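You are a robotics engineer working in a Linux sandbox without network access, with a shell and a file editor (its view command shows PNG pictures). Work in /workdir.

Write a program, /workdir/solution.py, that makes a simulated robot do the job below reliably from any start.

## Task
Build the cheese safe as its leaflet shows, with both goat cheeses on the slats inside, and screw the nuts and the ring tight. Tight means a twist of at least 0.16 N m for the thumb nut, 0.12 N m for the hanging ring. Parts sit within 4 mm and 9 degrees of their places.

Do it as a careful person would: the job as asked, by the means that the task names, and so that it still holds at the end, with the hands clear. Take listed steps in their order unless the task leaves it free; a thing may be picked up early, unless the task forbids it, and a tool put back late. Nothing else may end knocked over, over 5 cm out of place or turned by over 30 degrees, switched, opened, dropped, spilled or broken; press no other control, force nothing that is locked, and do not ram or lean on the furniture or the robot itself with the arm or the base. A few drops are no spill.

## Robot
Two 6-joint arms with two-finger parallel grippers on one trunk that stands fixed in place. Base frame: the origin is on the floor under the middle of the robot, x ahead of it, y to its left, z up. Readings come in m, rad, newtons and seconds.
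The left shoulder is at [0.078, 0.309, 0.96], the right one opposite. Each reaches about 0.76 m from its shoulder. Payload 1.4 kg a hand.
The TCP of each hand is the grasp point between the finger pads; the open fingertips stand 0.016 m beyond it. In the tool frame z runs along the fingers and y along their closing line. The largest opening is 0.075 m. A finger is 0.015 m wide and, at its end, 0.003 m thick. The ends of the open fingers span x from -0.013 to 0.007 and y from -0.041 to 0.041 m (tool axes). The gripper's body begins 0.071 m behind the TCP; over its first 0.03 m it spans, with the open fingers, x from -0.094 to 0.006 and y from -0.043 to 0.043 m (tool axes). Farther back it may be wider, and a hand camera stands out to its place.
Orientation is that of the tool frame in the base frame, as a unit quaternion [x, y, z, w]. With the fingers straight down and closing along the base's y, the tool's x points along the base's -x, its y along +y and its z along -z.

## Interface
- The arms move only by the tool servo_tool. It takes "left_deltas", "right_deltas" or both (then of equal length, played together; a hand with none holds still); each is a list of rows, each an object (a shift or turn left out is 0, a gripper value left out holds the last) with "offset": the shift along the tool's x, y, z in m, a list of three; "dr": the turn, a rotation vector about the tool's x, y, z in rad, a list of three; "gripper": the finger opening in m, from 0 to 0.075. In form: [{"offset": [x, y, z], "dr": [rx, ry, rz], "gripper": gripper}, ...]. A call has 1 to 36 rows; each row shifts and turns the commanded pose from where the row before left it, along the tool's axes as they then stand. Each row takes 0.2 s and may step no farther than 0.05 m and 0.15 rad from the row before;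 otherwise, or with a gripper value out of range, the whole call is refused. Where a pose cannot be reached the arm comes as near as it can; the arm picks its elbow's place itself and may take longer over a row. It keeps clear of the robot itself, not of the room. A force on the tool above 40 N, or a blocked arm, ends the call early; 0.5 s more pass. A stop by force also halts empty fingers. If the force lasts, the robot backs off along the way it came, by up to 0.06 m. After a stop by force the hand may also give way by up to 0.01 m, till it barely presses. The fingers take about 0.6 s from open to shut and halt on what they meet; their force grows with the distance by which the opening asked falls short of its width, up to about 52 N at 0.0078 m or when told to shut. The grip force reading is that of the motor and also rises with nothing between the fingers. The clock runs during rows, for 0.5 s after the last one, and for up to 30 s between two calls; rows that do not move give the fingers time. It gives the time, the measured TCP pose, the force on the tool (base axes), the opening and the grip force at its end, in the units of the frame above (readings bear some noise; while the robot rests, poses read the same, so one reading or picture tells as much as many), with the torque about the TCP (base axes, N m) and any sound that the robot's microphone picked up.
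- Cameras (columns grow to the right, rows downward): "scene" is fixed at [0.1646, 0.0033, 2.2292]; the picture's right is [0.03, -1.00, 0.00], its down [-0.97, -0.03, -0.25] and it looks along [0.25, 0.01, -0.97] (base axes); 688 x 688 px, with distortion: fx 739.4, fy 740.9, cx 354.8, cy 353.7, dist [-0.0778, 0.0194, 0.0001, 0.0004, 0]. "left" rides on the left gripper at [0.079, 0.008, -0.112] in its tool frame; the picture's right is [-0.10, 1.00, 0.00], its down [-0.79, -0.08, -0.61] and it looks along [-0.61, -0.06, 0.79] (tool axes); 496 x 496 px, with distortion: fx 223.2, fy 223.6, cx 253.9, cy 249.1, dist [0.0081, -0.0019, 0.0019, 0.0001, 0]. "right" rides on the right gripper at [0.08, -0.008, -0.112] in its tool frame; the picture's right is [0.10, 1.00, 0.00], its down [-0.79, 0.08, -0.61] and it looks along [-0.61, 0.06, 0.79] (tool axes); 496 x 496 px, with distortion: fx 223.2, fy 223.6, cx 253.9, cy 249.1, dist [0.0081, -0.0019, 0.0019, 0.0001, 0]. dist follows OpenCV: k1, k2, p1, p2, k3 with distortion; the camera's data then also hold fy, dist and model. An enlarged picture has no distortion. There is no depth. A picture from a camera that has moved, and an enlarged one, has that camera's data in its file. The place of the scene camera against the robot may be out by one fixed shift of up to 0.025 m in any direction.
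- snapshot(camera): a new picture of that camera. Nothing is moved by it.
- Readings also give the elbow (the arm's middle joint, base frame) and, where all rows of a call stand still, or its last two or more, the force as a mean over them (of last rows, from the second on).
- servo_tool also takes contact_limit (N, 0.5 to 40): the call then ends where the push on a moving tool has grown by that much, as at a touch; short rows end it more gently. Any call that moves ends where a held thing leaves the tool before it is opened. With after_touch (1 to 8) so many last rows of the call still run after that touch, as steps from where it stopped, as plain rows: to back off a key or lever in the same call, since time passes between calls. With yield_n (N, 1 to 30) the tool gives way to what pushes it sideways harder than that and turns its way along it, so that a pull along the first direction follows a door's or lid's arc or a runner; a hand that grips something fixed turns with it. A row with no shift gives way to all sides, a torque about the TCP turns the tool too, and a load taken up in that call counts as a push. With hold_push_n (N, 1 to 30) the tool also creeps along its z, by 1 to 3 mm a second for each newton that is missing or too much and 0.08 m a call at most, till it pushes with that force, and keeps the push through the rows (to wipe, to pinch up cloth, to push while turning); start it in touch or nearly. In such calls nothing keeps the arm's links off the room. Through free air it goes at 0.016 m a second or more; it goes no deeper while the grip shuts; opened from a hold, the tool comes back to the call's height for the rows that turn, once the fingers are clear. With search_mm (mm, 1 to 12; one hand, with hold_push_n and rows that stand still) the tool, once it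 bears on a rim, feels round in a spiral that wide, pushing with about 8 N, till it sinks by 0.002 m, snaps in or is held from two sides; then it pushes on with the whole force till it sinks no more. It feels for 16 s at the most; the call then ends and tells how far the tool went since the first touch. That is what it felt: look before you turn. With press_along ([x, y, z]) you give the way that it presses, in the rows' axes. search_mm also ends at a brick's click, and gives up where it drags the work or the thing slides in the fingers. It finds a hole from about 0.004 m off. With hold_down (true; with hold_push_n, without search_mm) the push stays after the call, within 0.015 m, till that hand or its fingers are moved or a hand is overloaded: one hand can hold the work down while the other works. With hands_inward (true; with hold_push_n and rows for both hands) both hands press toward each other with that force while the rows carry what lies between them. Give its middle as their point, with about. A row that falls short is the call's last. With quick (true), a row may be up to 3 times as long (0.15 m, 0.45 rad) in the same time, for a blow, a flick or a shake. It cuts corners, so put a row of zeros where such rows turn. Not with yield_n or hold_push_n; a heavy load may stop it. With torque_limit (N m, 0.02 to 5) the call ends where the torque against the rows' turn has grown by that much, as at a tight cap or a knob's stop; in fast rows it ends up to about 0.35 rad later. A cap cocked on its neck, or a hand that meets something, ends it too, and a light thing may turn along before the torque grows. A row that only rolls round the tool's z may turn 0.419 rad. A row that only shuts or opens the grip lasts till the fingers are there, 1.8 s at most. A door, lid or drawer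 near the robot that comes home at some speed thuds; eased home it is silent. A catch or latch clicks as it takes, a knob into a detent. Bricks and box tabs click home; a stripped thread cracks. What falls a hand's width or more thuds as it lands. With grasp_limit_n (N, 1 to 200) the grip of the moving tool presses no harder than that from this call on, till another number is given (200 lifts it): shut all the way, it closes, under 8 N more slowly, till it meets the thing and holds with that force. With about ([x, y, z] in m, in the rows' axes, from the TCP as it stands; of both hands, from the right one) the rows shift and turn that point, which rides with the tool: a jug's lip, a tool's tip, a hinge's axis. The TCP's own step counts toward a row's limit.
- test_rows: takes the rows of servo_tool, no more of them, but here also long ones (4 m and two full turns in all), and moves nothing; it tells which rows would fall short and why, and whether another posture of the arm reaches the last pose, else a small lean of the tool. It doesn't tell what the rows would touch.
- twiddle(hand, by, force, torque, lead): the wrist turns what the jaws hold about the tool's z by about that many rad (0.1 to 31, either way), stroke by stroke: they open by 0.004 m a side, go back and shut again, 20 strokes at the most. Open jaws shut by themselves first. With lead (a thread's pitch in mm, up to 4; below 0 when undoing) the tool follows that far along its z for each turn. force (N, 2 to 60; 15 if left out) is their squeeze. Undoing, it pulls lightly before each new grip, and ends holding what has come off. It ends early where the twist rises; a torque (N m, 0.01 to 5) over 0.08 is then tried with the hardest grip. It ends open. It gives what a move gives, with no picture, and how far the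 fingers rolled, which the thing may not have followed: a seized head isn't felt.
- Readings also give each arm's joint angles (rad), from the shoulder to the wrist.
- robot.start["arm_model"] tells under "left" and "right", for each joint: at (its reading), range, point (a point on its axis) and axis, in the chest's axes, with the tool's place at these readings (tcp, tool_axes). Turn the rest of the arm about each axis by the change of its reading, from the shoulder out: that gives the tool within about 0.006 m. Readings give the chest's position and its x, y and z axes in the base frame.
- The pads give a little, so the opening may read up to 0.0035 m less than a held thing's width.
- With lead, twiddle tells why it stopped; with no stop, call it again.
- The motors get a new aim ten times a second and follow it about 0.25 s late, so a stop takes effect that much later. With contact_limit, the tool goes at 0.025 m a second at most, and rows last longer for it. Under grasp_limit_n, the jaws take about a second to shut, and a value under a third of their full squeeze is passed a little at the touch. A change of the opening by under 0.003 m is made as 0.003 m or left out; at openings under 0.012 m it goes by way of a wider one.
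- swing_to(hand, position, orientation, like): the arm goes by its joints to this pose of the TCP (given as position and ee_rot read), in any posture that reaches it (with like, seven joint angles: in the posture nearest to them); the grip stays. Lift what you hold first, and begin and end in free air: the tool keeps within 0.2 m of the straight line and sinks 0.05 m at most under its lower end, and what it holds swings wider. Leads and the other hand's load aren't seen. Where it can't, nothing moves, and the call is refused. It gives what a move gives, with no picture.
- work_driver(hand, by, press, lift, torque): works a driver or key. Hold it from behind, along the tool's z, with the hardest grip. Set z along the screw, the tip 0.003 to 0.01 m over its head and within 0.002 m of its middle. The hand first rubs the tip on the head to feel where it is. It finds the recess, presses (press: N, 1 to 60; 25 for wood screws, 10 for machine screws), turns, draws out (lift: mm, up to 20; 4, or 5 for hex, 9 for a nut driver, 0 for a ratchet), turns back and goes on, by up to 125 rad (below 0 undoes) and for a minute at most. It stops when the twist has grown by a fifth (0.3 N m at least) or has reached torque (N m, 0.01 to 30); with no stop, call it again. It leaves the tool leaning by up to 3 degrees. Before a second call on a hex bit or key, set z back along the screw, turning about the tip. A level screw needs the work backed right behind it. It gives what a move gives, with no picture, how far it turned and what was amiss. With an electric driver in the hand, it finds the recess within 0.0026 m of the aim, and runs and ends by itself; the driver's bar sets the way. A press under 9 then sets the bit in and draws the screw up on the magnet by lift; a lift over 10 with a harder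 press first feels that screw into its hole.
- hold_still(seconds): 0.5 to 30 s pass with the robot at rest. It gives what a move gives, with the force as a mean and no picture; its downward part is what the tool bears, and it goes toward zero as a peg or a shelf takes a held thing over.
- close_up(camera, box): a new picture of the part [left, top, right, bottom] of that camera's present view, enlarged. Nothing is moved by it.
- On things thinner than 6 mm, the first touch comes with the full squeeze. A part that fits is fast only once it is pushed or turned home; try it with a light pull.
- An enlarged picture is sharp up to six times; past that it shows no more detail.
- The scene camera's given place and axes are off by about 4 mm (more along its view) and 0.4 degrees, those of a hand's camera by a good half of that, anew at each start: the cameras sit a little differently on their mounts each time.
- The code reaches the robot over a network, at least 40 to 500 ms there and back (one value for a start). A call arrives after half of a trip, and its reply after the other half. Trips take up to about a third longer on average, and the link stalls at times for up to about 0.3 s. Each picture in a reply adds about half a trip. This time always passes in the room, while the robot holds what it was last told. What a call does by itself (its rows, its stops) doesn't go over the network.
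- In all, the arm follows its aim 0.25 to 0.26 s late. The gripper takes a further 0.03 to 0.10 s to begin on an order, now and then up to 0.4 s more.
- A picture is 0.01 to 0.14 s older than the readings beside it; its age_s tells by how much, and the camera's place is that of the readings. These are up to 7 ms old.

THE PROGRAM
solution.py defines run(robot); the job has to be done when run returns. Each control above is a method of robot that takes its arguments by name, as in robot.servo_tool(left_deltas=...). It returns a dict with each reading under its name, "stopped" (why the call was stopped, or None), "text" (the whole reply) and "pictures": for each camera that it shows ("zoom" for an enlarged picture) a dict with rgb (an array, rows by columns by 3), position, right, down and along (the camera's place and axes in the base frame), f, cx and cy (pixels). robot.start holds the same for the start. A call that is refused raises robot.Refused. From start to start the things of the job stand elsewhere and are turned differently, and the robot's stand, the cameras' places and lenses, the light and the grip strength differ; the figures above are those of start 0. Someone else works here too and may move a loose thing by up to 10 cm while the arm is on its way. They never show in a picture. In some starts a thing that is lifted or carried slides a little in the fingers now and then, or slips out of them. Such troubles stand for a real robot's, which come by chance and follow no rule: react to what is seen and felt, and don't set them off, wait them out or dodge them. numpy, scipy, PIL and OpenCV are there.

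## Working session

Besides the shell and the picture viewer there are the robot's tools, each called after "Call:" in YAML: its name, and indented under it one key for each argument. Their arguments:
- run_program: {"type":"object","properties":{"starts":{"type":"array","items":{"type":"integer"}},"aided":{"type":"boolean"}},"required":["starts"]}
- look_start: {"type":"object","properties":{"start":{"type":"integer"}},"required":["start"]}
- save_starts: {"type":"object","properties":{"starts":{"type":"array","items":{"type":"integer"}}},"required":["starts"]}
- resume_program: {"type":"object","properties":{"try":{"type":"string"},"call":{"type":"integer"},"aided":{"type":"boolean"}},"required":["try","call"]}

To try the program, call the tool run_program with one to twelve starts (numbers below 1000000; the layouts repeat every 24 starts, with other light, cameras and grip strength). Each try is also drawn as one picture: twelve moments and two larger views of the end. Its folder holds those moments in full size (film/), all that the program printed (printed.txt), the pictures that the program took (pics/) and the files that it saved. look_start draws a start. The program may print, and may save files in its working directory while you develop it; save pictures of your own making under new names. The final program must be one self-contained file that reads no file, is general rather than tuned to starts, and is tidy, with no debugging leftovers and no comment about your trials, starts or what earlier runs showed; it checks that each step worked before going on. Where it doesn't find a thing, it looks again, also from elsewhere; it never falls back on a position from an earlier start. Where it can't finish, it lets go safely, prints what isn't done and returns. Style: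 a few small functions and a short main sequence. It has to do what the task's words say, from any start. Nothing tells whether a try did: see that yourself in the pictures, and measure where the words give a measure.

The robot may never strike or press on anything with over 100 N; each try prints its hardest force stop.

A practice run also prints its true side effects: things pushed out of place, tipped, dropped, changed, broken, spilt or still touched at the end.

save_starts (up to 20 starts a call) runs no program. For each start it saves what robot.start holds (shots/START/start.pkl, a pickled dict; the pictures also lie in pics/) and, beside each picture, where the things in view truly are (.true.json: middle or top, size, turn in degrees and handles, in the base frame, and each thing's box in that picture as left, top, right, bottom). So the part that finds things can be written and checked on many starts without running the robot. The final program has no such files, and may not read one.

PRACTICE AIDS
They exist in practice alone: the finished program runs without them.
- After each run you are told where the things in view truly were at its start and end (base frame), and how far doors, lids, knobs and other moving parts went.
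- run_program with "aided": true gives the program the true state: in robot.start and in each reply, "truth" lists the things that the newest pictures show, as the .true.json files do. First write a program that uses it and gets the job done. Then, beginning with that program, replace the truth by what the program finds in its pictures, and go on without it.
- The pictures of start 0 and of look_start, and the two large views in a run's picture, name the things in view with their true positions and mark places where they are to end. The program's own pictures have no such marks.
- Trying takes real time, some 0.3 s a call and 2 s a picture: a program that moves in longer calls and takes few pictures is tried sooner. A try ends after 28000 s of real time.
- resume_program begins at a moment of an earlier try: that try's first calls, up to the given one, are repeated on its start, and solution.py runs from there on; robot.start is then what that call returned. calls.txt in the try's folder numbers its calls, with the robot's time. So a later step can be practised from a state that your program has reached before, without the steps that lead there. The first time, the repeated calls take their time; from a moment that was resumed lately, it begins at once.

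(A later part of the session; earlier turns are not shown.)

```bash
cd /workdir && wc -l src/*.py && cat src/d_arm.py
```

```text
   205 src/a_geom.py
   278 src/b_shapes.py
   319 src/c_vision.py
   139 src/d_arm.py
   159 src/e_find.py
   120 src/f_ways.py
   181 src/g_grips.py
   217 src/h_cell.py
   138 src/i_survey.py
   232 src/j_carry.py
    92 src/k_base.py
   149 src/l_screw.py
   105 src/m_fetch.py
   110 src/y_job.py
    12 src/z_main.py
  2456 total
# ---------------------------------------------------------------- arms

JOINT_LOW, JOINT_HIGH = vec(-2.4, -1.2, 0.4, -1.48, -1.42, -1.99), vec(2.4, 2.0, 2.9, 1.48, 1.42, 1.99)
JOINT_AXES = (2, 1, 1, 1, 0, 2)
JOINT_SHIFTS = [(0, 0, 0), (0.02, 0, 0), (0, 0, 0.264), (-0.06, 0, 0.245), (0, 0, 0.074), (0, 0, 0)]
WRIST_TO_TCP = vec(0.044, 0, 0.1663)
LINK_MASSES = vec(0, 0, 0.9, 0.5, 0.6, 0.8)
# Each joint may read wrong by a fixed angle, by a share of its angle, by its load and by its play.
# All the same, the TCP's place is read about right where the tool points down before the shoulder.
ARM_DOUBT = np.r_[vec(0.6, 1.3, 1.1, 3, 1.4, 2.8) * DEG, np.repeat(vec(0.45, 0.25, 0.13), 6) * DEG, vec(2.5, 2.5, 2.5) * MM]
PLAY, MIDDLE_POSTURE, UPRIGHT_POSTURE = np.arange(18, 24), vec(0, 0.6, 1.3, 0.8, 0, 0), vec(0, 0.66, 1.28, 1.2, 0, 0)


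def joint_frames(shoulder, q):
    """The frames behind the six joints, and the tool's; q may be a stack of postures."""
    frames, T = [], pose(shoulder)
    for angle, axis, shift in zip(np.moveaxis(q, -1, 0), JOINT_AXES, JOINT_SHIFTS):
        step, a, b = np.tile(pose(shift), (*np.shape(angle), 1, 1)), (axis + 1) % 3, (axis + 2) % 3
        step[..., a, a] = step[..., b, b] = np.cos(angle)
        step[..., b, a], step[..., a, b] = np.sin(angle), -np.sin(angle)
        frames.append(T := T @ step)
    return frames + [T @ pose(WRIST_TO_TCP)]


def joint_angles(shoulder, T):
    """The posture for each tool pose; where it is too far, the elbow comes out straight."""
    x, y, z = np.moveaxis(T[..., :3, 3] - T[..., :3, :3] @ WRIST_TO_TCP - shoulder, -1, 0)
    swivel = np.arctan2(y, x)
    c, s = np.cos(swivel)[..., None], np.sin(swivel)[..., None]
    ahead, aside = c * T[..., 0, :3] + s * T[..., 1, :3], c * T[..., 1, :3] - s * T[..., 0, :3]
    pitch = np.arctan2(ahead[..., 2], T[..., 2, 2])
    out, up = np.hypot(x, y) - 0.02 - 0.074 * np.sin(pitch), z - 0.074 * np.cos(pitch)
    upper, fore = 0.264, np.hypot(0.06, 0.245)
    bend = np.arccos(np.clip((out ** 2 + up ** 2 - upper ** 2 - fore ** 2) / (2 * upper * fore), -1, 1))
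    lift, elbow = np.arctan2(out, up) - np.arctan2(fore * np.sin(bend), upper + fore * np.cos(bend)), bend + np.arctan2(0.06, 0.245)
    return np.stack([swivel, lift, elbow, wrap(pitch - lift - elbow), -np.arcsin(np.clip(aside[..., 2], -1, 1)),
                     np.arctan2(aside[..., 0], aside[..., 1])], -1)


def leeway(q):
    """How far a posture is from the nearest end of a joint; below zero it can't be taken."""
    return np.minimum(q - JOINT_LOW, JOINT_HIGH - q).min(-1)


def heading_pose(p, heading, pitch):
    """The tool at p, leaning by pitch from straight down towards the heading."""
    return pose(p, rotation(heading * EZ) @ rotation((np.pi - pitch) * EY))


class Arm(Frame):
    """One arm. As a frame it is the true pose of the tool, which the filter tells from the read one."""

    def __init__(self, robot, name, belief):
        super().__init__(np.eye(4))
        self.robot, self.name, self.belief = robot, name, belief
        self.side = 1 if name == "left" else -1
        self.mount, self.errors, self.read_q = vec(0.06, 0.3 * self.side, 0.96), np.zeros(len(ARM_DOUBT)), None
        axes, levers, terms = self.error_terms(UPRIGHT_POSTURE)
        self.shoulder_terms = np.c_[-np.cross(axes, levers).T @ terms[:, :PLAY[0]], np.zeros((3, 6)), np.eye(3)]
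        self.hand, self.held = Body("robot", np.eye(4), self, hand_shape(75)), None
        self.links = [Body("robot", np.eye(4), shape=shape) for shape in LINKS]
        self.bodies, self.park, self.width = self.links + [self.hand], vec(1.7 * self.side, -0.1, 1.55, 1.2, 0, 0), None
        belief.add(self, ARM_DOUBT)
        self.read(robot.start)
        self.aim, self.errand, self.mishaps = self.reading, None, []
        self.camera = belief.add(Camera(robot, name, self), spread(2.2, 0.25))

    @property
    def parked(self):
        return np.abs(self.q - self.park).max() < 0.2

    @property
    def has_lost(self):
        return self.held is not None and self.gap < max(self.width - 6 * MM, 2 * MM)

    def tool(self, q):
        return joint_frames(self.shoulder, q)[-1]

    def posture(self, T):
        return joint_angles(self.shoulder, T)

    def error_terms(self, q):
        """The joints' axes, their levers to the TCP, and how the joints' errors follow from the filter's entries."""
        frames = joint_frames(self.mount, q)
        axes, places = np.array([T[:3, k] for T, k in zip(frames, JOINT_AXES)]), np.array([T[:3, 3] for T in frames[:6]])
        masses = np.r_[places[:5], [carry(frames[6], (-0.035, 0, -0.1))]]
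        loads = [np.cross(LINK_MASSES[k:] @ (masses[k:] - places[k]), -9.81 * EZ) @ axes[k] for k in range(6)]
        return axes, frames[6][:3, 3] - places, np.hstack([np.eye(6), np.diag(q - MIDDLE_POSTURE), np.diag(loads), np.eye(6, 9)])

    def read(self, reply):
        self.gap, self.force = reply[self.name + "_finger_gap"], vec(*reply.get(self.name + "_mean force", reply[self.name + "_wrist_force"]))
        self.twist = reply[self.name + "_wrist_torque"][2]
        self.hand.shape = hand_shape(round(self.gap / MM))
        self.locate(pose(reply[self.name + "_position"], Rotation.from_quat(reply[self.name + "_ee_rot"]).as_matrix()))

    def locate(self, reading):
        """Takes in a new reading of the tool's pose. What was known of the joints' play fades as they move."""
        q = joint_angles(self.mount, reading)
        if self.read_q is not None:
            travel = np.abs(q - self.read_q)
            keep = np.exp(-(travel + 0.2 * travel.sum()) / 0.1)
            self.belief.fade(self.index[PLAY], keep, ARM_DOUBT[PLAY])
            self.errors = self.errors.copy()
            self.errors[PLAY] *= keep
        self.reading, self.read_q, self.terms = reading, q, self.error_terms(q)
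        self.nudge(0)

    def nudge(self, step):
        axes, levers, terms = self.terms
        self.errors = self.errors + step
        self.q, self.shoulder = self.read_q + terms @ self.errors, self.mount + self.shoulder_terms @ self.errors
        frames = joint_frames(self.shoulder, self.q)
        self.local, back = frames[-1], frames[-1][:3, :3].T
        self.gain = np.r_[back @ (np.cross(axes, levers).T @ terms + self.shoulder_terms), back @ axes.T @ terms]
        for link, T in zip(self.links, frames[1:4]):
            link.local = T

    def rows(self, postures, speed=1.0, since=None):
        """Rows that take the true tool through these postures, from where the rows before have left its aim."""
        rows, last_q = [], self.q if since is None else since
        for q in postures:
            tools = self.tool(np.linspace(last_q, q, 7))
            lengths = np.array([np.linalg.norm(difference(A, B).reshape(2, 3), axis=1) for A, B in zip(tools, tools[1:])])
            for true_q in np.linspace(last_q, q, int((lengths.max(0) * 6 / (0.04, 0.125)).max() / speed) + 2)[1:]:
                goal = joint_frames(self.mount, true_q - self.error_terms(true_q)[2] @ self.errors)[-1]
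                step, self.aim = difference(self.aim, goal), goal
                count = int((np.linalg.norm(step.reshape(2, 3), axis=1) / (0.049, 0.148)).max()) + 1
                rows += [dict(offset=(step[:3] @ rotation(step[3:] * k / count) / count).tolist(), dr=(step[3:] / count).tolist()) for k in range(count)]
            last_q = q
        return rows

    def line(self, goal, start=None, spacing=0.02):
        """Postures along the straight line to a tool pose."""
        start = self.T if start is None else start
        shift, twist = np.linalg.norm(difference(start, goal).reshape(2, 3), axis=1)
        shares = np.linspace(0, 1, int(max(shift / spacing, twist / 0.12)) + 2)[1:]
        return self.posture(np.array([between(start, goal, share) for share in shares]))
```

```bash
cd /workdir && cat src/m_fetch.py src/j_carry.py
```

```text
# ---------------------------------------------------------------- fetching parts that are hard to get at

def is_awkward(cell, part, T, base):
    """Whether no hand could well take a part at this pose when its turn comes, with the safe at the pose base."""
    later = list(SEATS)[list(SEATS).index(part.kind) + 1:]
    things = [body for body in cell.things if body.kind in ("rack", "leaflet") or body.kind == "panel" and "panel" in later]
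    safe = Body("base", base, shape=None if "post" in later else WHOLE_SAFE)
    return Spot(cell, part, T).check(things + [safe]).cost.min() > 5


def awkward_parts(cell, base):
    return [part for part in on_the_table(cell) if is_awkward(cell, part, part.T, base)]


def blockers(cell, part):
    """The loose parts that keep the hands from this one, the worst first."""
    def cost_without(gone):
        return Spot(cell, part, part.T).check([body for body in cell.things if body not in gone]).cost.min()

    near = [other for other in on_the_table(cell) if other is not part and np.linalg.norm(other.p - part.p) < 0.2]
    return sorted(near, key=lambda other: (cost_without([other]), np.linalg.norm(other.p - part.p))) if cost_without(near) < 5 < cost_without([]) else []


def rough_leg(cell, post):
    """The carry of a standing post to a free place by a pinch at its very top, from any side."""
    places = [carry(post.T, post.shape.middle), *free_places(cell, post)]
    source, *rests = [Spot(cell, post, flat(*place[:2]), 0.012, turns=yaws(48), pinches=grips("peg")) for place in places]
    chain, _ = cheapest_chain([source], [], rests)
    leg = chain and leg_between(cell, *chain, [])
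    if leg:
        leg.width = 26 * MM
    return leg


def far_out(cell, T):
    return min(np.linalg.norm((T[:3, 3] - arm.shoulder)[:2]) for arm in cell.arms)


def sweeps(cell, part, slat):
    """Spots at which a slat lies behind a part, ready to push it to where it can be taken or at least nearer; each with its push."""
    middle, corners = carry(part.T, part.shape.middle), carry(part.T, part.shape.corners)
    others, spots = [body for body in cell.things if body is not part and body is not slat], []
    for heading, offset in itertools.product(np.arange(0, 360, 10) * DEG, (-0.042, 0.042)):
        way = rotation(heading * EZ) @ EX
        start = flat(*(middle - (((middle - corners) @ way).max() + 13 * MM) * way)[:2], heading + np.pi / 2, TABLE_Z + 3 * MM) @ pose(offset * EX)
        for length in (0.04, 0.07, 0.1):
            push, end = (length + 7 * MM) * way, shifted(part.T, length * way)
            spot, last = Spot(cell, slat, start, 0.025), Spot(cell, slat, shifted(start, push), 0.025)
            swept = [(shape, np.array([shifted(T, share * push) for share in np.linspace(0, 1, 8)])) for shape, T in ((slat.shape, start), (part.shape, part.T))]
            if (spot.rough + last.rough).min() == np.inf or end[0, 3] < cell.edge + 0.025 or min(gaps(*sweep, others).min() for sweep in swept) < 4 * MM:
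                break
            gain = far_out(cell, part.T) - far_out(cell, end)
            rest = min(Spot(cell, part, end).check().cost.min(), 10 - 100 * gain if gain > 0.015 and far_out(cell, end) > 0.65 else np.inf)
            if rest < 10:
                spot.check().costs += last.check().costs + 20 * length + 2 * rest
                spot.push = push
                spots.append(spot)
    return spots


def rake(cell, part):
    """Pushes a part towards where a hand can take it, with the side of a slat."""
    slats = [slat for slat in cell.loose("slat") if slat is not part]
    spots = sweeps(cell, part, slats[0]) if slats else []
    leg = spots and first_leg(cell, slats, spots)
    if not leg:
        raise Failed(f"no way to get at a {part.kind}")
    arm, slat, start = leg.arm, leg.part, shifted(leg.target, -part.p)
    take(cell, leg)
    if leg.goal is None:
        return set_down(cell, arm, leg.target)
    look = functools.partial(cell.expect, [arm.camera, cell.scene], [slat, part])
    cell.park(cell.other(arm))
    come_down(cell, arm, lambda: shifted(start, part.p) @ inverse(slat.local), 0.025, None, look, spread(2, 1))
    cell.slide(arm, shifted(arm.T, spots[leg.goal].push), 0.2)
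    cell.belief.put(part, shifted(part.T, spots[leg.goal].push * 0.9), None, on_table(8, 8))
    draw_back(cell, arm, 0.03)
    empty_hands(cell)
    take_stock(cell)


def fetch(cell, parts):
    """One step that brings one of these parts to a better place: by a proper grip, a rough one, by making room, or with a rake."""
    part = parts[RANDOM.integers(len(parts))]
    if leg := aside_leg(cell, part, cell.base.T):
        take(cell, leg)
        set_down(cell, leg.arm, leg.target)
    elif others := blockers(cell, part):
        put_aside(cell, others, cell.base.T)
    elif leg := part.kind == "post" and abs(part.T[2, 2]) > 0.95 and rough_leg(cell, part):
        take(cell, leg)
        check_load(cell, leg.arm)
        empty_hands(cell)
    else:
        rake(cell, part)


def fetch_awkward(cell):
    """Works on a part that would be hard to get at later. Tells whether there is none."""
    empty_hands(cell)
    if parts := awkward_parts(cell, cell.base.T):
        fetch(cell, parts)
    return not parts

# ---------------------------------------------------------------- taking, carrying and fitting parts

SEATS = dict(
    slat=[pose((0, y, 26.3 * MM)) for y in NOTCHES],
    cheese=[pose(vec(0, side * 33.4, 38.3) * MM) for side in SIGNS],
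    post=[pose((corner * 78.1 + 20 * EZ) * MM, rotation((k + 2) * np.pi / 2 * EZ)) for k, corner in enumerate(CORNERS)],
    panel=[turn(k * np.pi / 2 * EZ) @ pose(vec(0, 78.1, 20) * MM) for k in range(4)],
    roof=[pose(120 * MM * EZ)],
    nut=[pose((corner * 78.1 + 132 * EZ) * MM) for corner in CORNERS],
    ring=[pose(149 * MM * EZ)])
# How far over its seat a part first meets what guides it, and how well it has to be lined up there.
ENTRY = dict(slat=0.004, cheese=0.0, post=0.12, panel=0.1, roof=0.02, nut=0.008, ring=0.008)
# How far over its seat a part is brought before it is lined up.
ABOVE = dict(slat=0.022, cheese=0.02, post=0.14, panel=0.125, roof=0.04, nut=0.025, ring=0.025)
LEEWAY = dict(slat=spread((2.5, 1.2, 2.5), (3, 1.5, 0.8)), cheese=spread(2, 3), post=spread((1.3, 1.3, 2.5), (0.8, 0.8, 1.5)),
              panel=spread((1.3, 1, 2.5), (0.8, 0.6, 0.6)), roof=spread((1.3, 1.3, 2.5), (0.8, 0.8, 0.5)),
              nut=spread((0.6, 0.6, 1.5), (1.5, 1.5, 30)), ring=spread((0.6, 0.6, 1.5), (1.5, 1.5, 10)))
# The stretches of the way down (mm over the seat), and whether the part has to find an opening in them.
STRETCHES = dict(slat=[(8, -1, True)], cheese=[(5, 0, False)], post=[(124, 113, True), (113, 14, False), (14, 4, True), (4, -1, False)],
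                 panel=[(104, 94, True), (94, 50, False), (50, -1, False)], roof=[(24, 13, True), (13, -1, False)])
SQUEEZE = dict(cheese=4)


def line_up(cell, arm, wanted, look, leeway, tries=3):
    """Looks and corrects till the tool, or the part that it holds, is at the pose wanted."""
    for _ in range(tries):
        look()
        mover = arm.held or arm
        error = difference(mover.T, wanted())
        trace("line up", error / spread(1, 1))
        if (np.abs(error) < leeway).all():
            return True
        if np.linalg.norm(error[3:]) > 20 * DEG:
            raise Failed("a part has turned")
        cell.slide(arm, wanted() @ inverse(mover.T) @ arm.T)
    return False


def lift_of(cell, part):
    """How far a part has to go straight up to be free of the safe, or of the table."""
    height = table_gaps(part.shape, part.T)
    if np.abs(carry(inverse(cell.base.T), part.p)[:2]).max() > 0.1:
        return np.clip(2 * HOVER - height, 0, HOVER)
    return max(0, SEATS[part.kind][0][2, 3] + ABOVE[part.kind] - height)


def take(cell, leg):
    arm, part = leg.arm, leg.part
    hover = max(HOVER, carry(part.T, part.shape.corners)[:, 2].max() + 0.025 - (part.T @ leg.hold)[2, 3])
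    look = functools.partial(cell.expect, [arm.camera], [part])
    cell.make_room(arm, [part.T @ leg.hold])
    come_down(cell, arm, lambda: part.T @ leg.hold, hover, leg.gap, look, spread((5, 4, 8), 4))
    line_up(cell, arm, lambda: part.T @ leg.hold, look, spread(1.5, 2), 2)
    off = difference(part.T @ leg.hold, arm.T)
    if (np.abs(off) > spread(6, 8)).any():
        raise Failed(f"the hand does not get to the {part.kind}")
    cell.send({arm: [dict(gripper=0.0), {}]}, grasp_limit_n=SQUEEZE.get(part.kind, 200))
    if not leg.width - 5 * MM < arm.gap < leg.gap - 11 * MM:
        raise Failed(f"the fingers missed the {part.kind}")
    cell.belief.put(part, arm.T @ inverse(nudged(leg.hold, off * (1, 0, 1, 0, 1, 0))), arm, spread((2, 0.4, 2), (0.7, 1.5, 0.7)), arm.T[:3, :3])
    arm.held, arm.width, part.merit = part, leg.width, 2.0
    draw_back(cell, arm, lift_of(cell, part))


def way_out(cell, arm, tool, height):
    """The move that takes the hand up from a pose; where the arm is too short for that or its plate too near, at a slant or with a turn."""
    asides, best = [unit(way * (1, 1, 0)) for way in (-tool[:3, 2], arm.shoulder - tool[:3, 3], EX)], (-np.inf, None)
    for lean, aside, twist in itertools.product((0, 0.2, 0.5, 0.9), asides, (0, 0.25, -0.25)):
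        move = shifted(turn(twist * EZ, tool[:3, 3]), height * (EZ + lean * aside))
        way = arm.line(move @ tool, tool, 0.006)
        room = clearance(arm, way, cell.obstacles(arm)) if lean or twist else gaps(arm.hand.shape, arm.tool(way), cell.trunk)
        best = best_of([best, (min(leeway(way).min(), 0) + 50 * min(room.min() - MM, 0) + 20 * min(room[-1] - 4 * MM, 0), move)])
        if best[0] == 0:
            break
    return best[1]


def draw_back(cell, arm, height):
    cell.slide(arm, way_out(cell, arm, arm.T, height) @ arm.T)


def come_down(cell, arm, wanted, height, gap, look, leeway):
    """Brings the tool over the pose wanted, lines it up there, and lowers it."""
    arm.errand, arm.hand.shape = wanted(), hand_shape(round((gap or arm.gap) / MM))
    over = way_out(cell, arm, wanted(), height)
    cell.travel(arm, arm.posture(over @ wanted()), gap)
    line_up(cell, arm, lambda: over @ wanted() @ (arm.held.local if arm.held else np.eye(4)), look, leeway)
    cell.slide(arm, wanted())


def open_and_rise(cell, arm, part):
    """Opens the fingers a little and draws them up and away from a part."""
    cell.send({arm: [dict(gripper=min(arm.gap + 12 * MM, 0.075))]})
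    draw_back(cell, arm, max(0.03, carry(part.T, part.shape.corners)[:, 2].max() + 0.03 - arm.p[2]))


def let_go(cell, arm):
    part, arm.held = arm.held, None
    cell.belief.attach(part, None)
    open_and_rise(cell, arm, part)


def set_down(cell, arm, target):
    part = arm.held
    arm.errand = target @ inverse(part.local)
    look = functools.partial(cell.expect, [arm.camera, cell.scene], [part])
    cell.make_room(arm, [arm.errand])
    cell.travel(arm, arm.posture(shifted(arm.errand, 0.03 * EZ)))
    cell.jostle(part)
    look()
    if part.kind == "panel":
        lower(cell, arm, lambda rise: shifted(target, rise * EZ), look, 0.02, 0.008, True)
    tool = shifted(target, -1.5 * MM * EZ) @ inverse(part.local)
    cell.slide(arm, shifted(tool, -min(table_gaps(arm.hand.shape, tool) + MM, 0) * EZ), 0.3)
    let_go(cell, arm)
    if part.kind == "ring" and tilt_of(target) < 0.6:
        cell.belief.put(part, flat(*part.p[:2], yaw_of(part.T)), None, on_table(3, 10))
    else:
        fall = table_gaps(part.shape, part.T) - RACK_SLOTS[0][1] * MM * (part.kind == "panel")
        cell.belief.put(part, shifted(part.T, -fall * EZ), None, spread((2, 2, 1), (1, 1, 3)))
    part.merit = 2.0
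    cell.expect([arm.camera], [part])


def empty_hands(cell):
    for arm in cell.arms:
        if arm.held:
            set_down(cell, arm, held_leg(cell, arm, []).target)


def watch(cell, arm, target):
    """Brings the other hand's camera to a side view of a seat. Gives the cameras to look with, and the points to frame."""
    part, other = arm.held, cell.other(arm)
    points = np.r_[carry(part.T, part.shape.corners), carry(shifted(target, ENTRY[part.kind] / 2 * EZ), part.shape.corners)]
    below = Body("robot", target @ inverse(part.local), shape=arm.hand.shape)
    posture = viewpoint(cell, other, points[::max(len(points) // 40, 1)], 0.27, part.p - arm.camera.p, [below])
    if posture is None:
        return [arm.camera, cell.scene]
    cell.travel(other, posture)
    return [arm.camera, other.camera]


def offer(cell, arm, seat):
    """Carries the held part over its seat. Gives its pose at a height over the seat, and a way to look at it."""
    part, entry = arm.held, ENTRY[arm.held.kind]

    def over(rise):
        return shifted(cell.base.T @ seat, rise * EZ)

    def look():
        cell.expect(cameras, [part, cell.base], np.r_[carry(part.T, part.shape.corners), carry(over(entry - 0.04), part.shape.corners)])

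    arm.errand = over(0) @ inverse(part.local)
    cell.make_room(arm, [over(rise) @ inverse(part.local) for rise in (0, entry)])
    cell.travel(arm, arm.posture(over(ABOVE[part.kind]) @ inverse(part.local)))
    cell.jostle(part)
    part.merit = 2.0
    cameras = watch(cell, arm, over(0))
    line_up(cell, arm, lambda: over(ABOVE[part.kind]), look, spread(6, 3), 2)
    return over, look


def circling(first, last, radius):
    """Poses that sink from one to the other and circle a little meanwhile, so that a part slips off a rim."""
    shares = np.linspace(0, 1, 15)[1:]
    swings = radius * np.sin(np.pi * shares ** 1.5)[:, None] * np.c_[np.cos(14 * shares), np.sin(14 * shares), np.sin(9 * shares)]
    return [shifted(between(first, last, min(2.5 * share, 1)), swing * (1, 1, 0)) @ turn(5 * swing * EZ) for share, swing in zip(shares, swings)]


def lower(cell, arm, over, look, high, low, guided):
    """One stretch of the way down. Where the part catches on a rim, it is lifted, lined up and aimed more to the other side."""
    part, aside = arm.held, np.zeros(3)
    for attempt in range(6):
        if attempt or high > ENTRY[part.kind]:
            cell.slide(arm, shifted(over(high), aside) @ inverse(part.local))
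            line_up(cell, arm, lambda: shifted(over(high), aside), look, LEEWAY[part.kind], 3)
        if clearance(arm, arm.posture(over(low) @ inverse(part.local))[None], cell.obstacles(arm), arm.hand.shape)[0] < -3 * MM:
            raise Failed(f"the {part.kind} has turned too far between the fingers")
        if guided or attempt:
            way = circling(part.T, shifted(over(low), aside), (1.2 + 0.5 * attempt) * MM)
            cell.move(arm, arm.posture(np.array(way) @ inverse(part.local)))
        else:
            cell.slide(arm, over(low) @ inverse(part.local), 0.25)
        cell.jostle(part, cell.base)
        look()
        off = part.p - over(max(low, 0))[:3, 3]
        trace("lowered", part.kind, low, difference(over(low), part.T) / spread(1, 1), arm.force)
        if off[2] < (1.5 * MM if part.kind == "slat" else 3.3 * MM if guided or low <= 0 or arm.force[2] > 4 else 5 * MM):
            return
        aside = np.clip(aside - np.clip(off, -1.3 * MM, 1.3 * MM), -2.5 * MM, 2.5 * MM) * (1, 1, 0)
    raise Failed(f"the {part.kind} does not go in")


def insert(cell, arm, seat):
    """Lowers the held part into its seat and lets it go."""
    part = arm.held
    over, look = offer(cell, arm, seat)
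    for high, low, guided in STRETCHES[part.kind]:
        lower(cell, arm, over, look, high * MM, low * MM, guided)
    let_go(cell, arm)
    cell.belief.put(part, over(0), cell.base, spread((1.5, 1.5, 0.7), (0.7, 0.7, 2)))


def seat_of(cell, part):
    """The number of the seat in which a part sits, or on whose thread it stands; None if there is none."""
    for number, seat in enumerate(SEATS[part.kind]):
        for same in SAME[part.kind]:
            off = difference(cell.base.T @ seat, part.T @ same)
            off[2] = max(off[2] - 6 * MM, 0) if part.kind in KNURL else off[2]
            off[0] *= 0.1 if part.kind == "panel" else 1
            off[5] *= part.kind not in ("cheese", *KNURL)
            if np.linalg.norm(off[:3]) < 3.5 * MM and np.linalg.norm(off[3:]) < 8 * DEG:
                return number
    return None


def note_seated(cell, part):
    """Tells whether a part is in a seat; if so, it rides with the base from now on. The grooves leave a panel just one place."""
    part.seat = seat_of(cell, part)
    cell.belief.attach(part, None if part.seat is None else cell.base)
    if part.kind == "panel" and part.seat is not None:
        cell.belief.put(part, cell.base.T @ SEATS["panel"][part.seat], cell.base, spread(1, 0.7))
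    return part.seat is not None


def open_seats(cell, kind):
    """The free seats of a kind that come next: the far ones first."""
    taken = [body.seat for body in cell.things if body.kind == kind]
    ahead = {k: (cell.base.T @ seat)[0, 3] for k, seat in enumerate(SEATS[kind]) if k not in taken}
    return [k for k in ahead if ahead[k] > max(ahead.values()) - 0.04]
```

```bash
cd /workdir && cat src/f_ways.py src/g_grips.py
```

```text
# ---------------------------------------------------------------- free ways

FAR = 0.03


def table_gaps(shape, poses):
    return (poses[..., 2, :3] @ shape.corners.T).min(-1) + poses[..., 2, 3] - TABLE_Z


def gaps(shape, poses, bodies):
    """For each pose of a shape: how near it comes to the bodies, up to FAR. The robot counts as 15 mm nearer."""
    result, middles, back = np.full(len(poses), FAR), poses[:, :3, :3] @ shape.middle + poses[:, :3, 3], inverse(poses)
    for body in bodies:
        T, extra = body.T, 15 * MM * (body.kind == "robot")
        off = np.abs(carry(inverse(T), middles) - body.shape.middle) - (body.shape.high - body.shape.low) / 2
        near = np.flatnonzero(np.linalg.norm(np.maximum(off, 0), axis=1) < shape.reach + FAR)
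        for some in np.array_split(near, len(near) // 100 + 1):
            D = (back[some] @ T).astype(np.float32)
            points = D[:, :3, :3] @ body.shape.skin.T.astype(np.float32) + D[:, :3, 3:]
            room = ((shape.high - shape.low) / 2 + FAR + extra).astype(np.float32)[:, None]
            which, number = np.nonzero((np.abs(points - shape.middle.astype(np.float32)[:, None]) < room).all(1))
            if len(which):
                np.minimum.at(result, some[which], shape.distance(points[which, :, number]) - extra)
    return result


def clearance(arm, postures, bodies, hand=None):
    """For each posture: how near the arm, its hand and its load come to the bodies and the table."""
    frames = joint_frames(arm.shoulder, postures)
    movers = [(hand or arm.hand.shape, frames[6]), (LINKS[1], frames[2]), (LINKS[2], frames[3])]
    if arm.held and not hand:
        movers.append((arm.held.shape, frames[6] @ arm.held.local))
    return np.min([np.minimum(gaps(shape, poses, bodies), table_gaps(shape, poses)) for shape, poses in movers], 0)


def is_free(cell, arm, first, last, ends, margin):
    """Whether the arm gets from one posture to another by this margin; near the route's ends it may pass more closely."""
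    postures = np.linspace(first, last, int(np.abs(last - first).max() / 0.035) + 3)
    places = arm.tool(postures)[:, :3, 3]
    need = np.min([np.minimum(margin, min(gap - MM, margin / 4) + 4 * margin * np.linalg.norm(places - end, axis=1)) for end, gap in ends], 0)
    if arm.held and cell.inset(places).min() < min(0.03, *(cell.inset(end) - MM for end, _ in ends)):
        return False
    return all((clearance(arm, postures[k::3], cell.obstacles(arm)) >= need[k::3]).all() for k in range(3))


def way_points(cell, arm, first, last):
    """Postures over both ends of a route, and others that lie more or less between them."""
    lifted = np.array([shifted(arm.tool(q), rise * EZ + back * unit((arm.shoulder - arm.tool(q)[:3, 3]) * (1, 1, 0)))
                       for q in (first, last) for rise, back in ((0.03, 0), (0.06, 0.01), (0.11, 0), (0.11, 0.06), (0.17, 0.1), (0.03, 0.08))])
    blends = first + RANDOM.uniform(0, 1, (60, 1)) * (last - first)
    noise = RANDOM.normal(size=(60, 3)) * (0.25, 0.35, 0.25) - (0, 0.35, 0)
    blends[:, :4] += np.c_[noise, -noise[:, 1:].sum(1)]
    postures = np.clip(np.r_[arm.posture(lifted), blends], JOINT_LOW + 0.05, JOINT_HIGH - 0.05)
    return postures[clearance(arm, postures, cell.obstacles(arm)) > np.where(np.arange(len(postures)) < len(lifted), 0.002, 0.02)]


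def cheapest_path(costs, sources, ends):
    """The cheapest chain of nodes from one of the sources to one of the ends."""
    totals, before, _ = dijkstra(np.where(np.isfinite(costs), costs + 1e-9, 0), indices=sources, return_predecessors=True, min_only=True)
    path = [min(ends, key=totals.__getitem__)]
    while before[path[0]] >= 0:
        path.insert(0, before[path[0]])
    return path if len(path) > 1 else None


def route(cell, arm, goal, margin=0.02):
    """Postures that lead to the goal clear of everything, or None."""
    nodes = np.array([arm.q, goal])
    ends = list(zip(arm.tool(nodes)[:, :3, 3], clearance(arm, nodes, cell.obstacles(arm))))
    if ends[1][1] < 0:
        return None
    if is_free(cell, arm, *nodes, ends, margin):
        return [goal]
    nodes = np.r_[nodes, way_points(cell, arm, *nodes)]
    places, checked = arm.tool(nodes)[:, :3, 3], set()
    costs = np.abs(nodes - nodes[:, None]).max(-1) + 4 * np.linalg.norm(places - places[:, None], axis=-1) + 0.15
    costs[0, 1] = np.inf
    while len(checked) < 250 and (path := cheapest_path(costs, [0], [1])):
        for a, b in zip(path, path[1:]):
            if (a, b) not in checked and not is_free(cell, arm, nodes[a], nodes[b], ends, margin):
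                costs[a, b] = np.inf
            checked.add((a, b))
            if costs[a, b] == np.inf:
                break
        else:
            return nodes[path[1:]]
    return route(cell, arm, goal, margin / 2) if margin > 0.006 else None


def hides(arm, posture, camera):
    """How much of the table an arm hides from a camera in this posture, and a little more the farther it is swung round."""
    frames, rays = joint_frames(arm.shoulder, posture), unit(RANDOM.uniform((0.18, -0.65, TABLE_Z), (0.7, 0.5, TABLE_Z), (20000, 3)) - camera.p)
    bodies = [Body("robot", frames[k], shape=shape) for k, shape in zip((1, 2, 3, 6), (*LINKS, arm.hand.shape))]
    return (cast(bodies, camera.p, rays)[2] >= 0).mean() + 0.02 * abs(posture[0])


def viewpoint(cell, arm, points, distance, across=None, shun=(), lowest=0.0):
    """A posture from which the arm's camera sees these points; across names a line of sight to differ from."""
    postures = np.r_[[arm.q], RANDOM.uniform(JOINT_LOW + 0.15, JOINT_HIGH - 0.15, (30000, 6)) * (0.6, 1, 1, 1, 0.8, 0.8)]
    tools = arm.tool(postures)
    cameras = tools @ arm.camera.local
    sight = points.mean(0) - cameras[:, :3, 3]
    x, y, z = np.einsum("ni,nij->jn", unit(sight), cameras[:, :3, :3])
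    cost = np.abs(np.linalg.norm(sight, axis=1) - distance) / 0.08 + 0.3 * np.abs(postures - arm.q).max(1)
    cost += np.where((z > 0) & (np.hypot(x * 0.7, y + 0.35) < 0.25) & (tools[:, 2, 3] > TABLE_Z + lowest), 0, np.inf)
    if across is None:
        cost += 2 * unit(sight)[:, 2]
    else:
        cost += 3 * (unit(sight * (1, 1, 0)) @ unit(across * (1, 1, 0))) ** 2 + 3 * np.abs(unit(sight)[:, 2] + 0.35)
    cost[0] -= 0.7
    best = np.argsort(cost)[:min(80, np.isfinite(cost).sum())]
    bodies = cell.obstacles(arm)
    best = best[clearance(arm, postures[best], bodies + list(shun)) > FAR - MM] if len(best) else best
    for number in best[:40]:
        origin = cameras[number, :3, 3]
        depth = cast(bodies, origin, unit(points - origin))[0]
        cost[number] += 8 * (depth < np.linalg.norm(points - origin, axis=1) - 0.02).mean()
    return postures[min(best[:40], key=cost.__getitem__)] if len(best) else None


# ---------------------------------------------------------------- grips, and chains of them

def yaws(count, span=2 * np.pi):
    return np.array([turn(k * span / count * EZ) for k in range(count)])


def flipped(turns, axis, height):
    return np.r_[turns, turns @ turn(np.pi * unit(axis), height * MM * EZ)]


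# The turns that leave each part as it is.
SAME = dict(slat=yaws(2), cheese=flipped(yaws(24), EX, 15.7), post=flipped(yaws(1), EX + EY, 50), panel=flipped(yaws(2), EX, 49.5),
            roof=yaws(4), nut=yaws(24), ring=yaws(2))
# Where each part is pinched: x and z of the spot, closing line, width, how far past the TCP the spot lies (mm), and a cost.
PINCHES = dict(
    slat=[(x, z, EY, 12, 11, (x / 28) ** 2 + (z - 9) / 5) for x in (-46, -22, 0, 22, 46) for z in (9, 11, 12.5)],
    cheese=[(0, z, EY, 56, 5, (z - 17) / 10) for z in (17, 22)],
    post=[(0, z, side * EY, 26, 9, cost) for z, cost in ((3, 1.5), (12, 0), (26, 0), (50, 0.5), (74, 0), (88, 0), (97, 1.5)) for side in SIGNS],
    peg=[(0, z, EY, 34, depth, (z - 86) / 8 + (depth - 8) / 4) for z in (86, 91, 95) for depth in (8, 11)],
    panel=[(x, 91, EY, 6, 7, abs(x) / 80) for x in (-42, -20, 0, 20, 42)],
    roof=[(0, z, R[:3, 1], 36, 9, (z - 23) / 10) for z in (23, 25.5) for R in yaws(6, np.pi / 2)],
    nut=[(0, z, EY, 24, 11.5, abs(z - 9.5) / 4) for z in (4, 9.5, 11, 12.5)],
    ring=[(0, z, axis, 26, 11, 0.3) for z in (5, 7.5) for axis in (EX, EY)] + [(0, 30, EX, 35.5, depth, 0.5) for depth in (8, 13)]
    + [(0, 42, EY, 6, 5, 0)])
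REST_TURNS = dict(post=range(0, 360, 30), ring=range(0, 360, 45), slat=range(0, 180, 20), roof=range(0, 90, 30))
HOVER = 0.04


@functools.cache
def grips(kind):
    """The tool poses, in the part's frame, that hold it without the hand touching it elsewhere."""
    found = []
    for x, z, axis, width, depth, cost in PINCHES[kind]:
        upright = pose(vec(x, 0, z) * MM, np.array([np.cross(EZ, axis), axis, -EZ]).T)
        tools = np.array([upright @ turn(angle * EY) @ pose(-depth * MM * EZ) for angle in np.arange(0, 360, 3.75 if kind in ("nut", "peg") else 7.5) * DEG])
        clear = gaps(hand_shape(round(width) + 6), tools, [Body(kind, np.eye(4))]) > 1.5 * MM
        found += [(tool, width * MM, cost) for tool in tools[clear]]
    return SimpleNamespace(**dict(zip(("tools", "widths", "costs"), map(np.array, zip(*found)))))


def tightness(room, scale):
    return np.where(room > 0.15 * scale, 3 * np.exp(-np.maximum(room, 0) / scale), np.inf)


def upward(T):
    """The way up from a place; close to the robot's plate it leans away from that."""
    return EZ + EX * np.interp(T[0, 3], (0.2, 0.3), (0.6, 0)) * (T[2, 3] < TABLE_Z + 0.06)


def grips_on(cell, part):
    """The grips to reckon with: all of them, or the one in which a hand has the part."""
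    if part.parent in cell.arms:
        return SimpleNamespace(tools=inverse(part.local)[None], widths=vec(part.parent.width), costs=vec(0))
    return grips(part.kind)


class Spot:
    """A pose at which a part is taken or left, with the cost of each grip there, by arm and equal turn."""

    def __init__(self, cell, part, T, rise=HOVER, after=None, turns=None, pinches=None):
        self.cell, self.part, self.T, self.after, self.checked = cell, part, T, after or self, False
        self.grips = pinches or grips_on(cell, part)
        self.tools = (T @ (SAME[part.kind] if turns is None else turns))[:, None] @ self.grips.tools
        self.postures = np.array([arm.posture(self.tools) for arm in cell.arms])
        self.lifted = np.array([arm.posture(shifted(self.tools, rise * upward(T))) for arm in cell.arms])
        self.dislike = np.array([self.grips.costs / 2 + 0.5 * (1 + self.tools[..., 2, 2]) + self.ill_luck(arm) for arm in cell.arms])
        self.costs = self.dislike + tightness(np.minimum(leeway(self.postures), leeway(self.lifted)), 0.1)
        self.costs[[part.parent is cell.other(arm) for arm in cell.arms]] = np.inf
        self.rough = self.costs + tightness(table_gaps(hand_shape(40), self.tools), 4 * MM)

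    @property
    def cost(self):
        return (self.costs if self.checked else self.rough).min(1)

    def ill_luck(self, arm):
        """Counts against tool poses like those at which something has gone wrong."""
        return sum(2 * np.exp(-np.square((self.tools - tool) * (2, 2, 2, 25)).sum((-1, -2))) for tool in arm.mishaps)

    def check(self, things=None):
        """Adds what it costs to pass close by the other things."""
        if self.checked:
            return self
        others = [body for body in things or self.cell.things if body is not self.part] + self.cell.trunk
        self.costs[~np.isfinite(self.rough)], self.checked = np.inf, True
        for (number, arm), width in itertools.product(enumerate(self.cell.arms), np.unique(self.grips.widths)):
            some = np.isfinite(self.costs[number]) & (self.grips.widths == width)
            if some.any():
                hand = hand_shape(round(width / MM) + 12)
                room = np.minimum(*(clearance(arm, postures[number][some], others, hand) for postures in (self.postures, self.lifted)))
                self.costs[number][some] += tightness(room, 4 * MM)
        return self


def free_places(cell, part, count=10):
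    """Places on the table with room for the part, spread out, and outside the ground that is kept free."""
    half = (part.shape.high - part.shape.low)[:2] / 2
    grid = np.array([(x, y, TABLE_Z) for x in np.arange(0.25, 0.62, 0.02) for y in np.arange(-0.54, 0.55, 0.02)])
    taken = np.vstack([carry(body.T, body.shape.skin[::3]) for body in cell.things + cell.kept_free if body is not part])
    room, inset = cKDTree(taken[:, :2]).query(grid[:, :2])[0], cell.inset(grid)
    merit = np.minimum(room - np.linalg.norm(half), 0.07) + 0.4 * np.minimum(inset, 0.1) - 0.12 * grid[:, 0] - 0.03 * np.abs(grid[:, 1])
    merit[(room < 0.025 + half.min()) | (inset < 0.04 + half.max())] = -np.inf
    places = []
    while len(places) < count and merit.max() > -np.inf:
        places.append(grid[merit.argmax()])
        merit[np.linalg.norm(grid - places[-1], axis=1) < 0.075] = -np.inf
    return places


def rest_spots(cell, part, drop=0.0, sideways=False):
    """Where a part may be let go, that far over the table, to be taken anew. A ring that is let go at a slant settles upright."""
    others = [body for body in cell.things + cell.kept_free if body is not part]
    if part.kind == "panel":
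        slots = [cell.loose("rack")[0].T @ pose(vec(0, y, z) * MM + drop * EZ) for y, z in RACK_SLOTS]
        return [Spot(cell, part, T) for T in slots if gaps(part.shape, T[None], [body for body in others if body.kind == "panel"])[0] > 0.01]
    rests = [(resting(part.kind), yaw) for yaw in REST_TURNS.get(part.kind, [0])]
    if sideways and part.kind in ("post", "cheese", "nut"):
        rests += [(resting(part.kind, np.pi / 2 * EY), yaw) for yaw in range(0, 360, 45)]
    spots = []
    for place, (rest, yaw) in itertools.product(free_places(cell, part), rests):
        frame = flat(*place[:2], yaw * DEG, TABLE_Z + drop)
        if gaps(part.shape, (frame @ rest)[None], others)[0] < 0.015:
            continue
        spots.append(Spot(cell, part, frame @ rest))
        if part.kind == "ring":
            upright = spots[-1]
            spots += [Spot(cell, part, frame @ resting("ring", slant * DEG * EX), after=upright) for slant in (-18, -25)]
            spots += [Spot(cell, part, frame @ LOOKS["ring"][1][0][0])]
    return spots


def cheapest_chain(sources, rests, goals, direct=True):
    """The cheapest chain of spots from a source to a goal, with one grip from each to the next."""
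    spots, first, last = sources + rests + goals, len(sources), len(sources) + len(rests)
    arrive, leave = (np.array([spot.cost.ravel() for spot in some]) for some in (spots, [spot.after for spot in spots]))
    costs = np.array([(row + arrive).min(1) + 3 for row in leave])
    while True:
        costs[:, :first] = costs[last:] = np.inf
        costs[:first, last:] += 0 if direct else np.inf
        path = cheapest_path(costs, range(first), range(last, len(spots)))
        unchecked = [k for k in path or () if not (spots[k].checked and spots[k].after.checked) and (direct or k < last)]
        if not unchecked:
            return ([spots[k] for k in path], costs[path[:-1], path[1:]].sum()) if path else (None, np.inf)
        for k in unchecked:
            spots[k].check()
            spots[k].after.check()
            arrive[k], leave[k] = spots[k].cost.ravel(), spots[k].after.cost.ravel()
            costs[k], costs[:, k] = (leave[k] + arrive).min(1) + 3, (leave + arrive[k]).min(1) + 3


def first_leg(cell, parts, ends, direct=True):
    """The next carry that brings one of the parts nearer to one of the end spots, or there if one grip does."""
    sources = [Spot(cell, part, part.T) for part in parts]
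    chain, cost = cheapest_chain(sources, [], ends) if direct else (None, np.inf)
    if cost > 9.5:
        overturned = all(part.kind == "nut" and tilt_of(part.T) > 1 for part in parts)
        chain, cost = cheapest_chain(sources, rest_spots(cell, parts[0], sideways=overturned), ends, direct)
    return chain and leg_between(cell, *chain[:2], ends)


def leg_between(cell, source, target, ends):
    """The arm, hold and final pose with which a part best goes from one spot to another."""
    costs = source.cost + target.cost
    number, grip = np.unravel_index(costs.argmin(), costs.shape)
    here, there = (spot.tools[spot.costs[number, :, grip].argmin(), grip] for spot in (source, target))
    hold, width = inverse(source.part.T) @ here, source.grips.widths[grip]
    trace("leg", source.part.kind, cell.arms[number].name, target in ends, round(costs.min(), 1), "pitch", *(round(np.arccos(min(1, -T[2, 2])) / DEG) for T in (here, there)))
    return SimpleNamespace(part=source.part, arm=cell.arms[number], hold=hold, width=width, gap=min(width + 15 * MM, 0.075),
                           target=there @ inverse(hold), goal=ends.index(target) if target in ends else None, cost=costs.min())


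def held_leg(cell, arm, ends):
    """The carry for a part that is in the hand already: to one of the end spots if its hold allows, or else to a rest."""
    for drop, sideways in ((0, False), (0.004, False), (0, True), (0.012, True), (0.025, True)):
        spots = [spot.check() for some in (ends, rest_spots(cell, arm.held, drop, sideways)) for spot in sorted(some, key=lambda spot: spot.cost.min())[:25]]
        if any(spot.cost.min() < np.inf for spot in spots):
            target = min(spots, key=lambda spot: spot.cost.min() + 4 * (spot not in ends))
            there = target.tools[target.costs[cell.arms.index(arm), :, 0].argmin(), 0]
            trace("held leg", arm.held.kind, arm.name, round(target.cost.min(), 1), target in ends, drop)
            return SimpleNamespace(part=arm.held, arm=arm, target=there @ arm.held.local, goal=ends.index(target) if target in ends else None)
    raise Failed(f"no place for the {arm.held.kind}")
```

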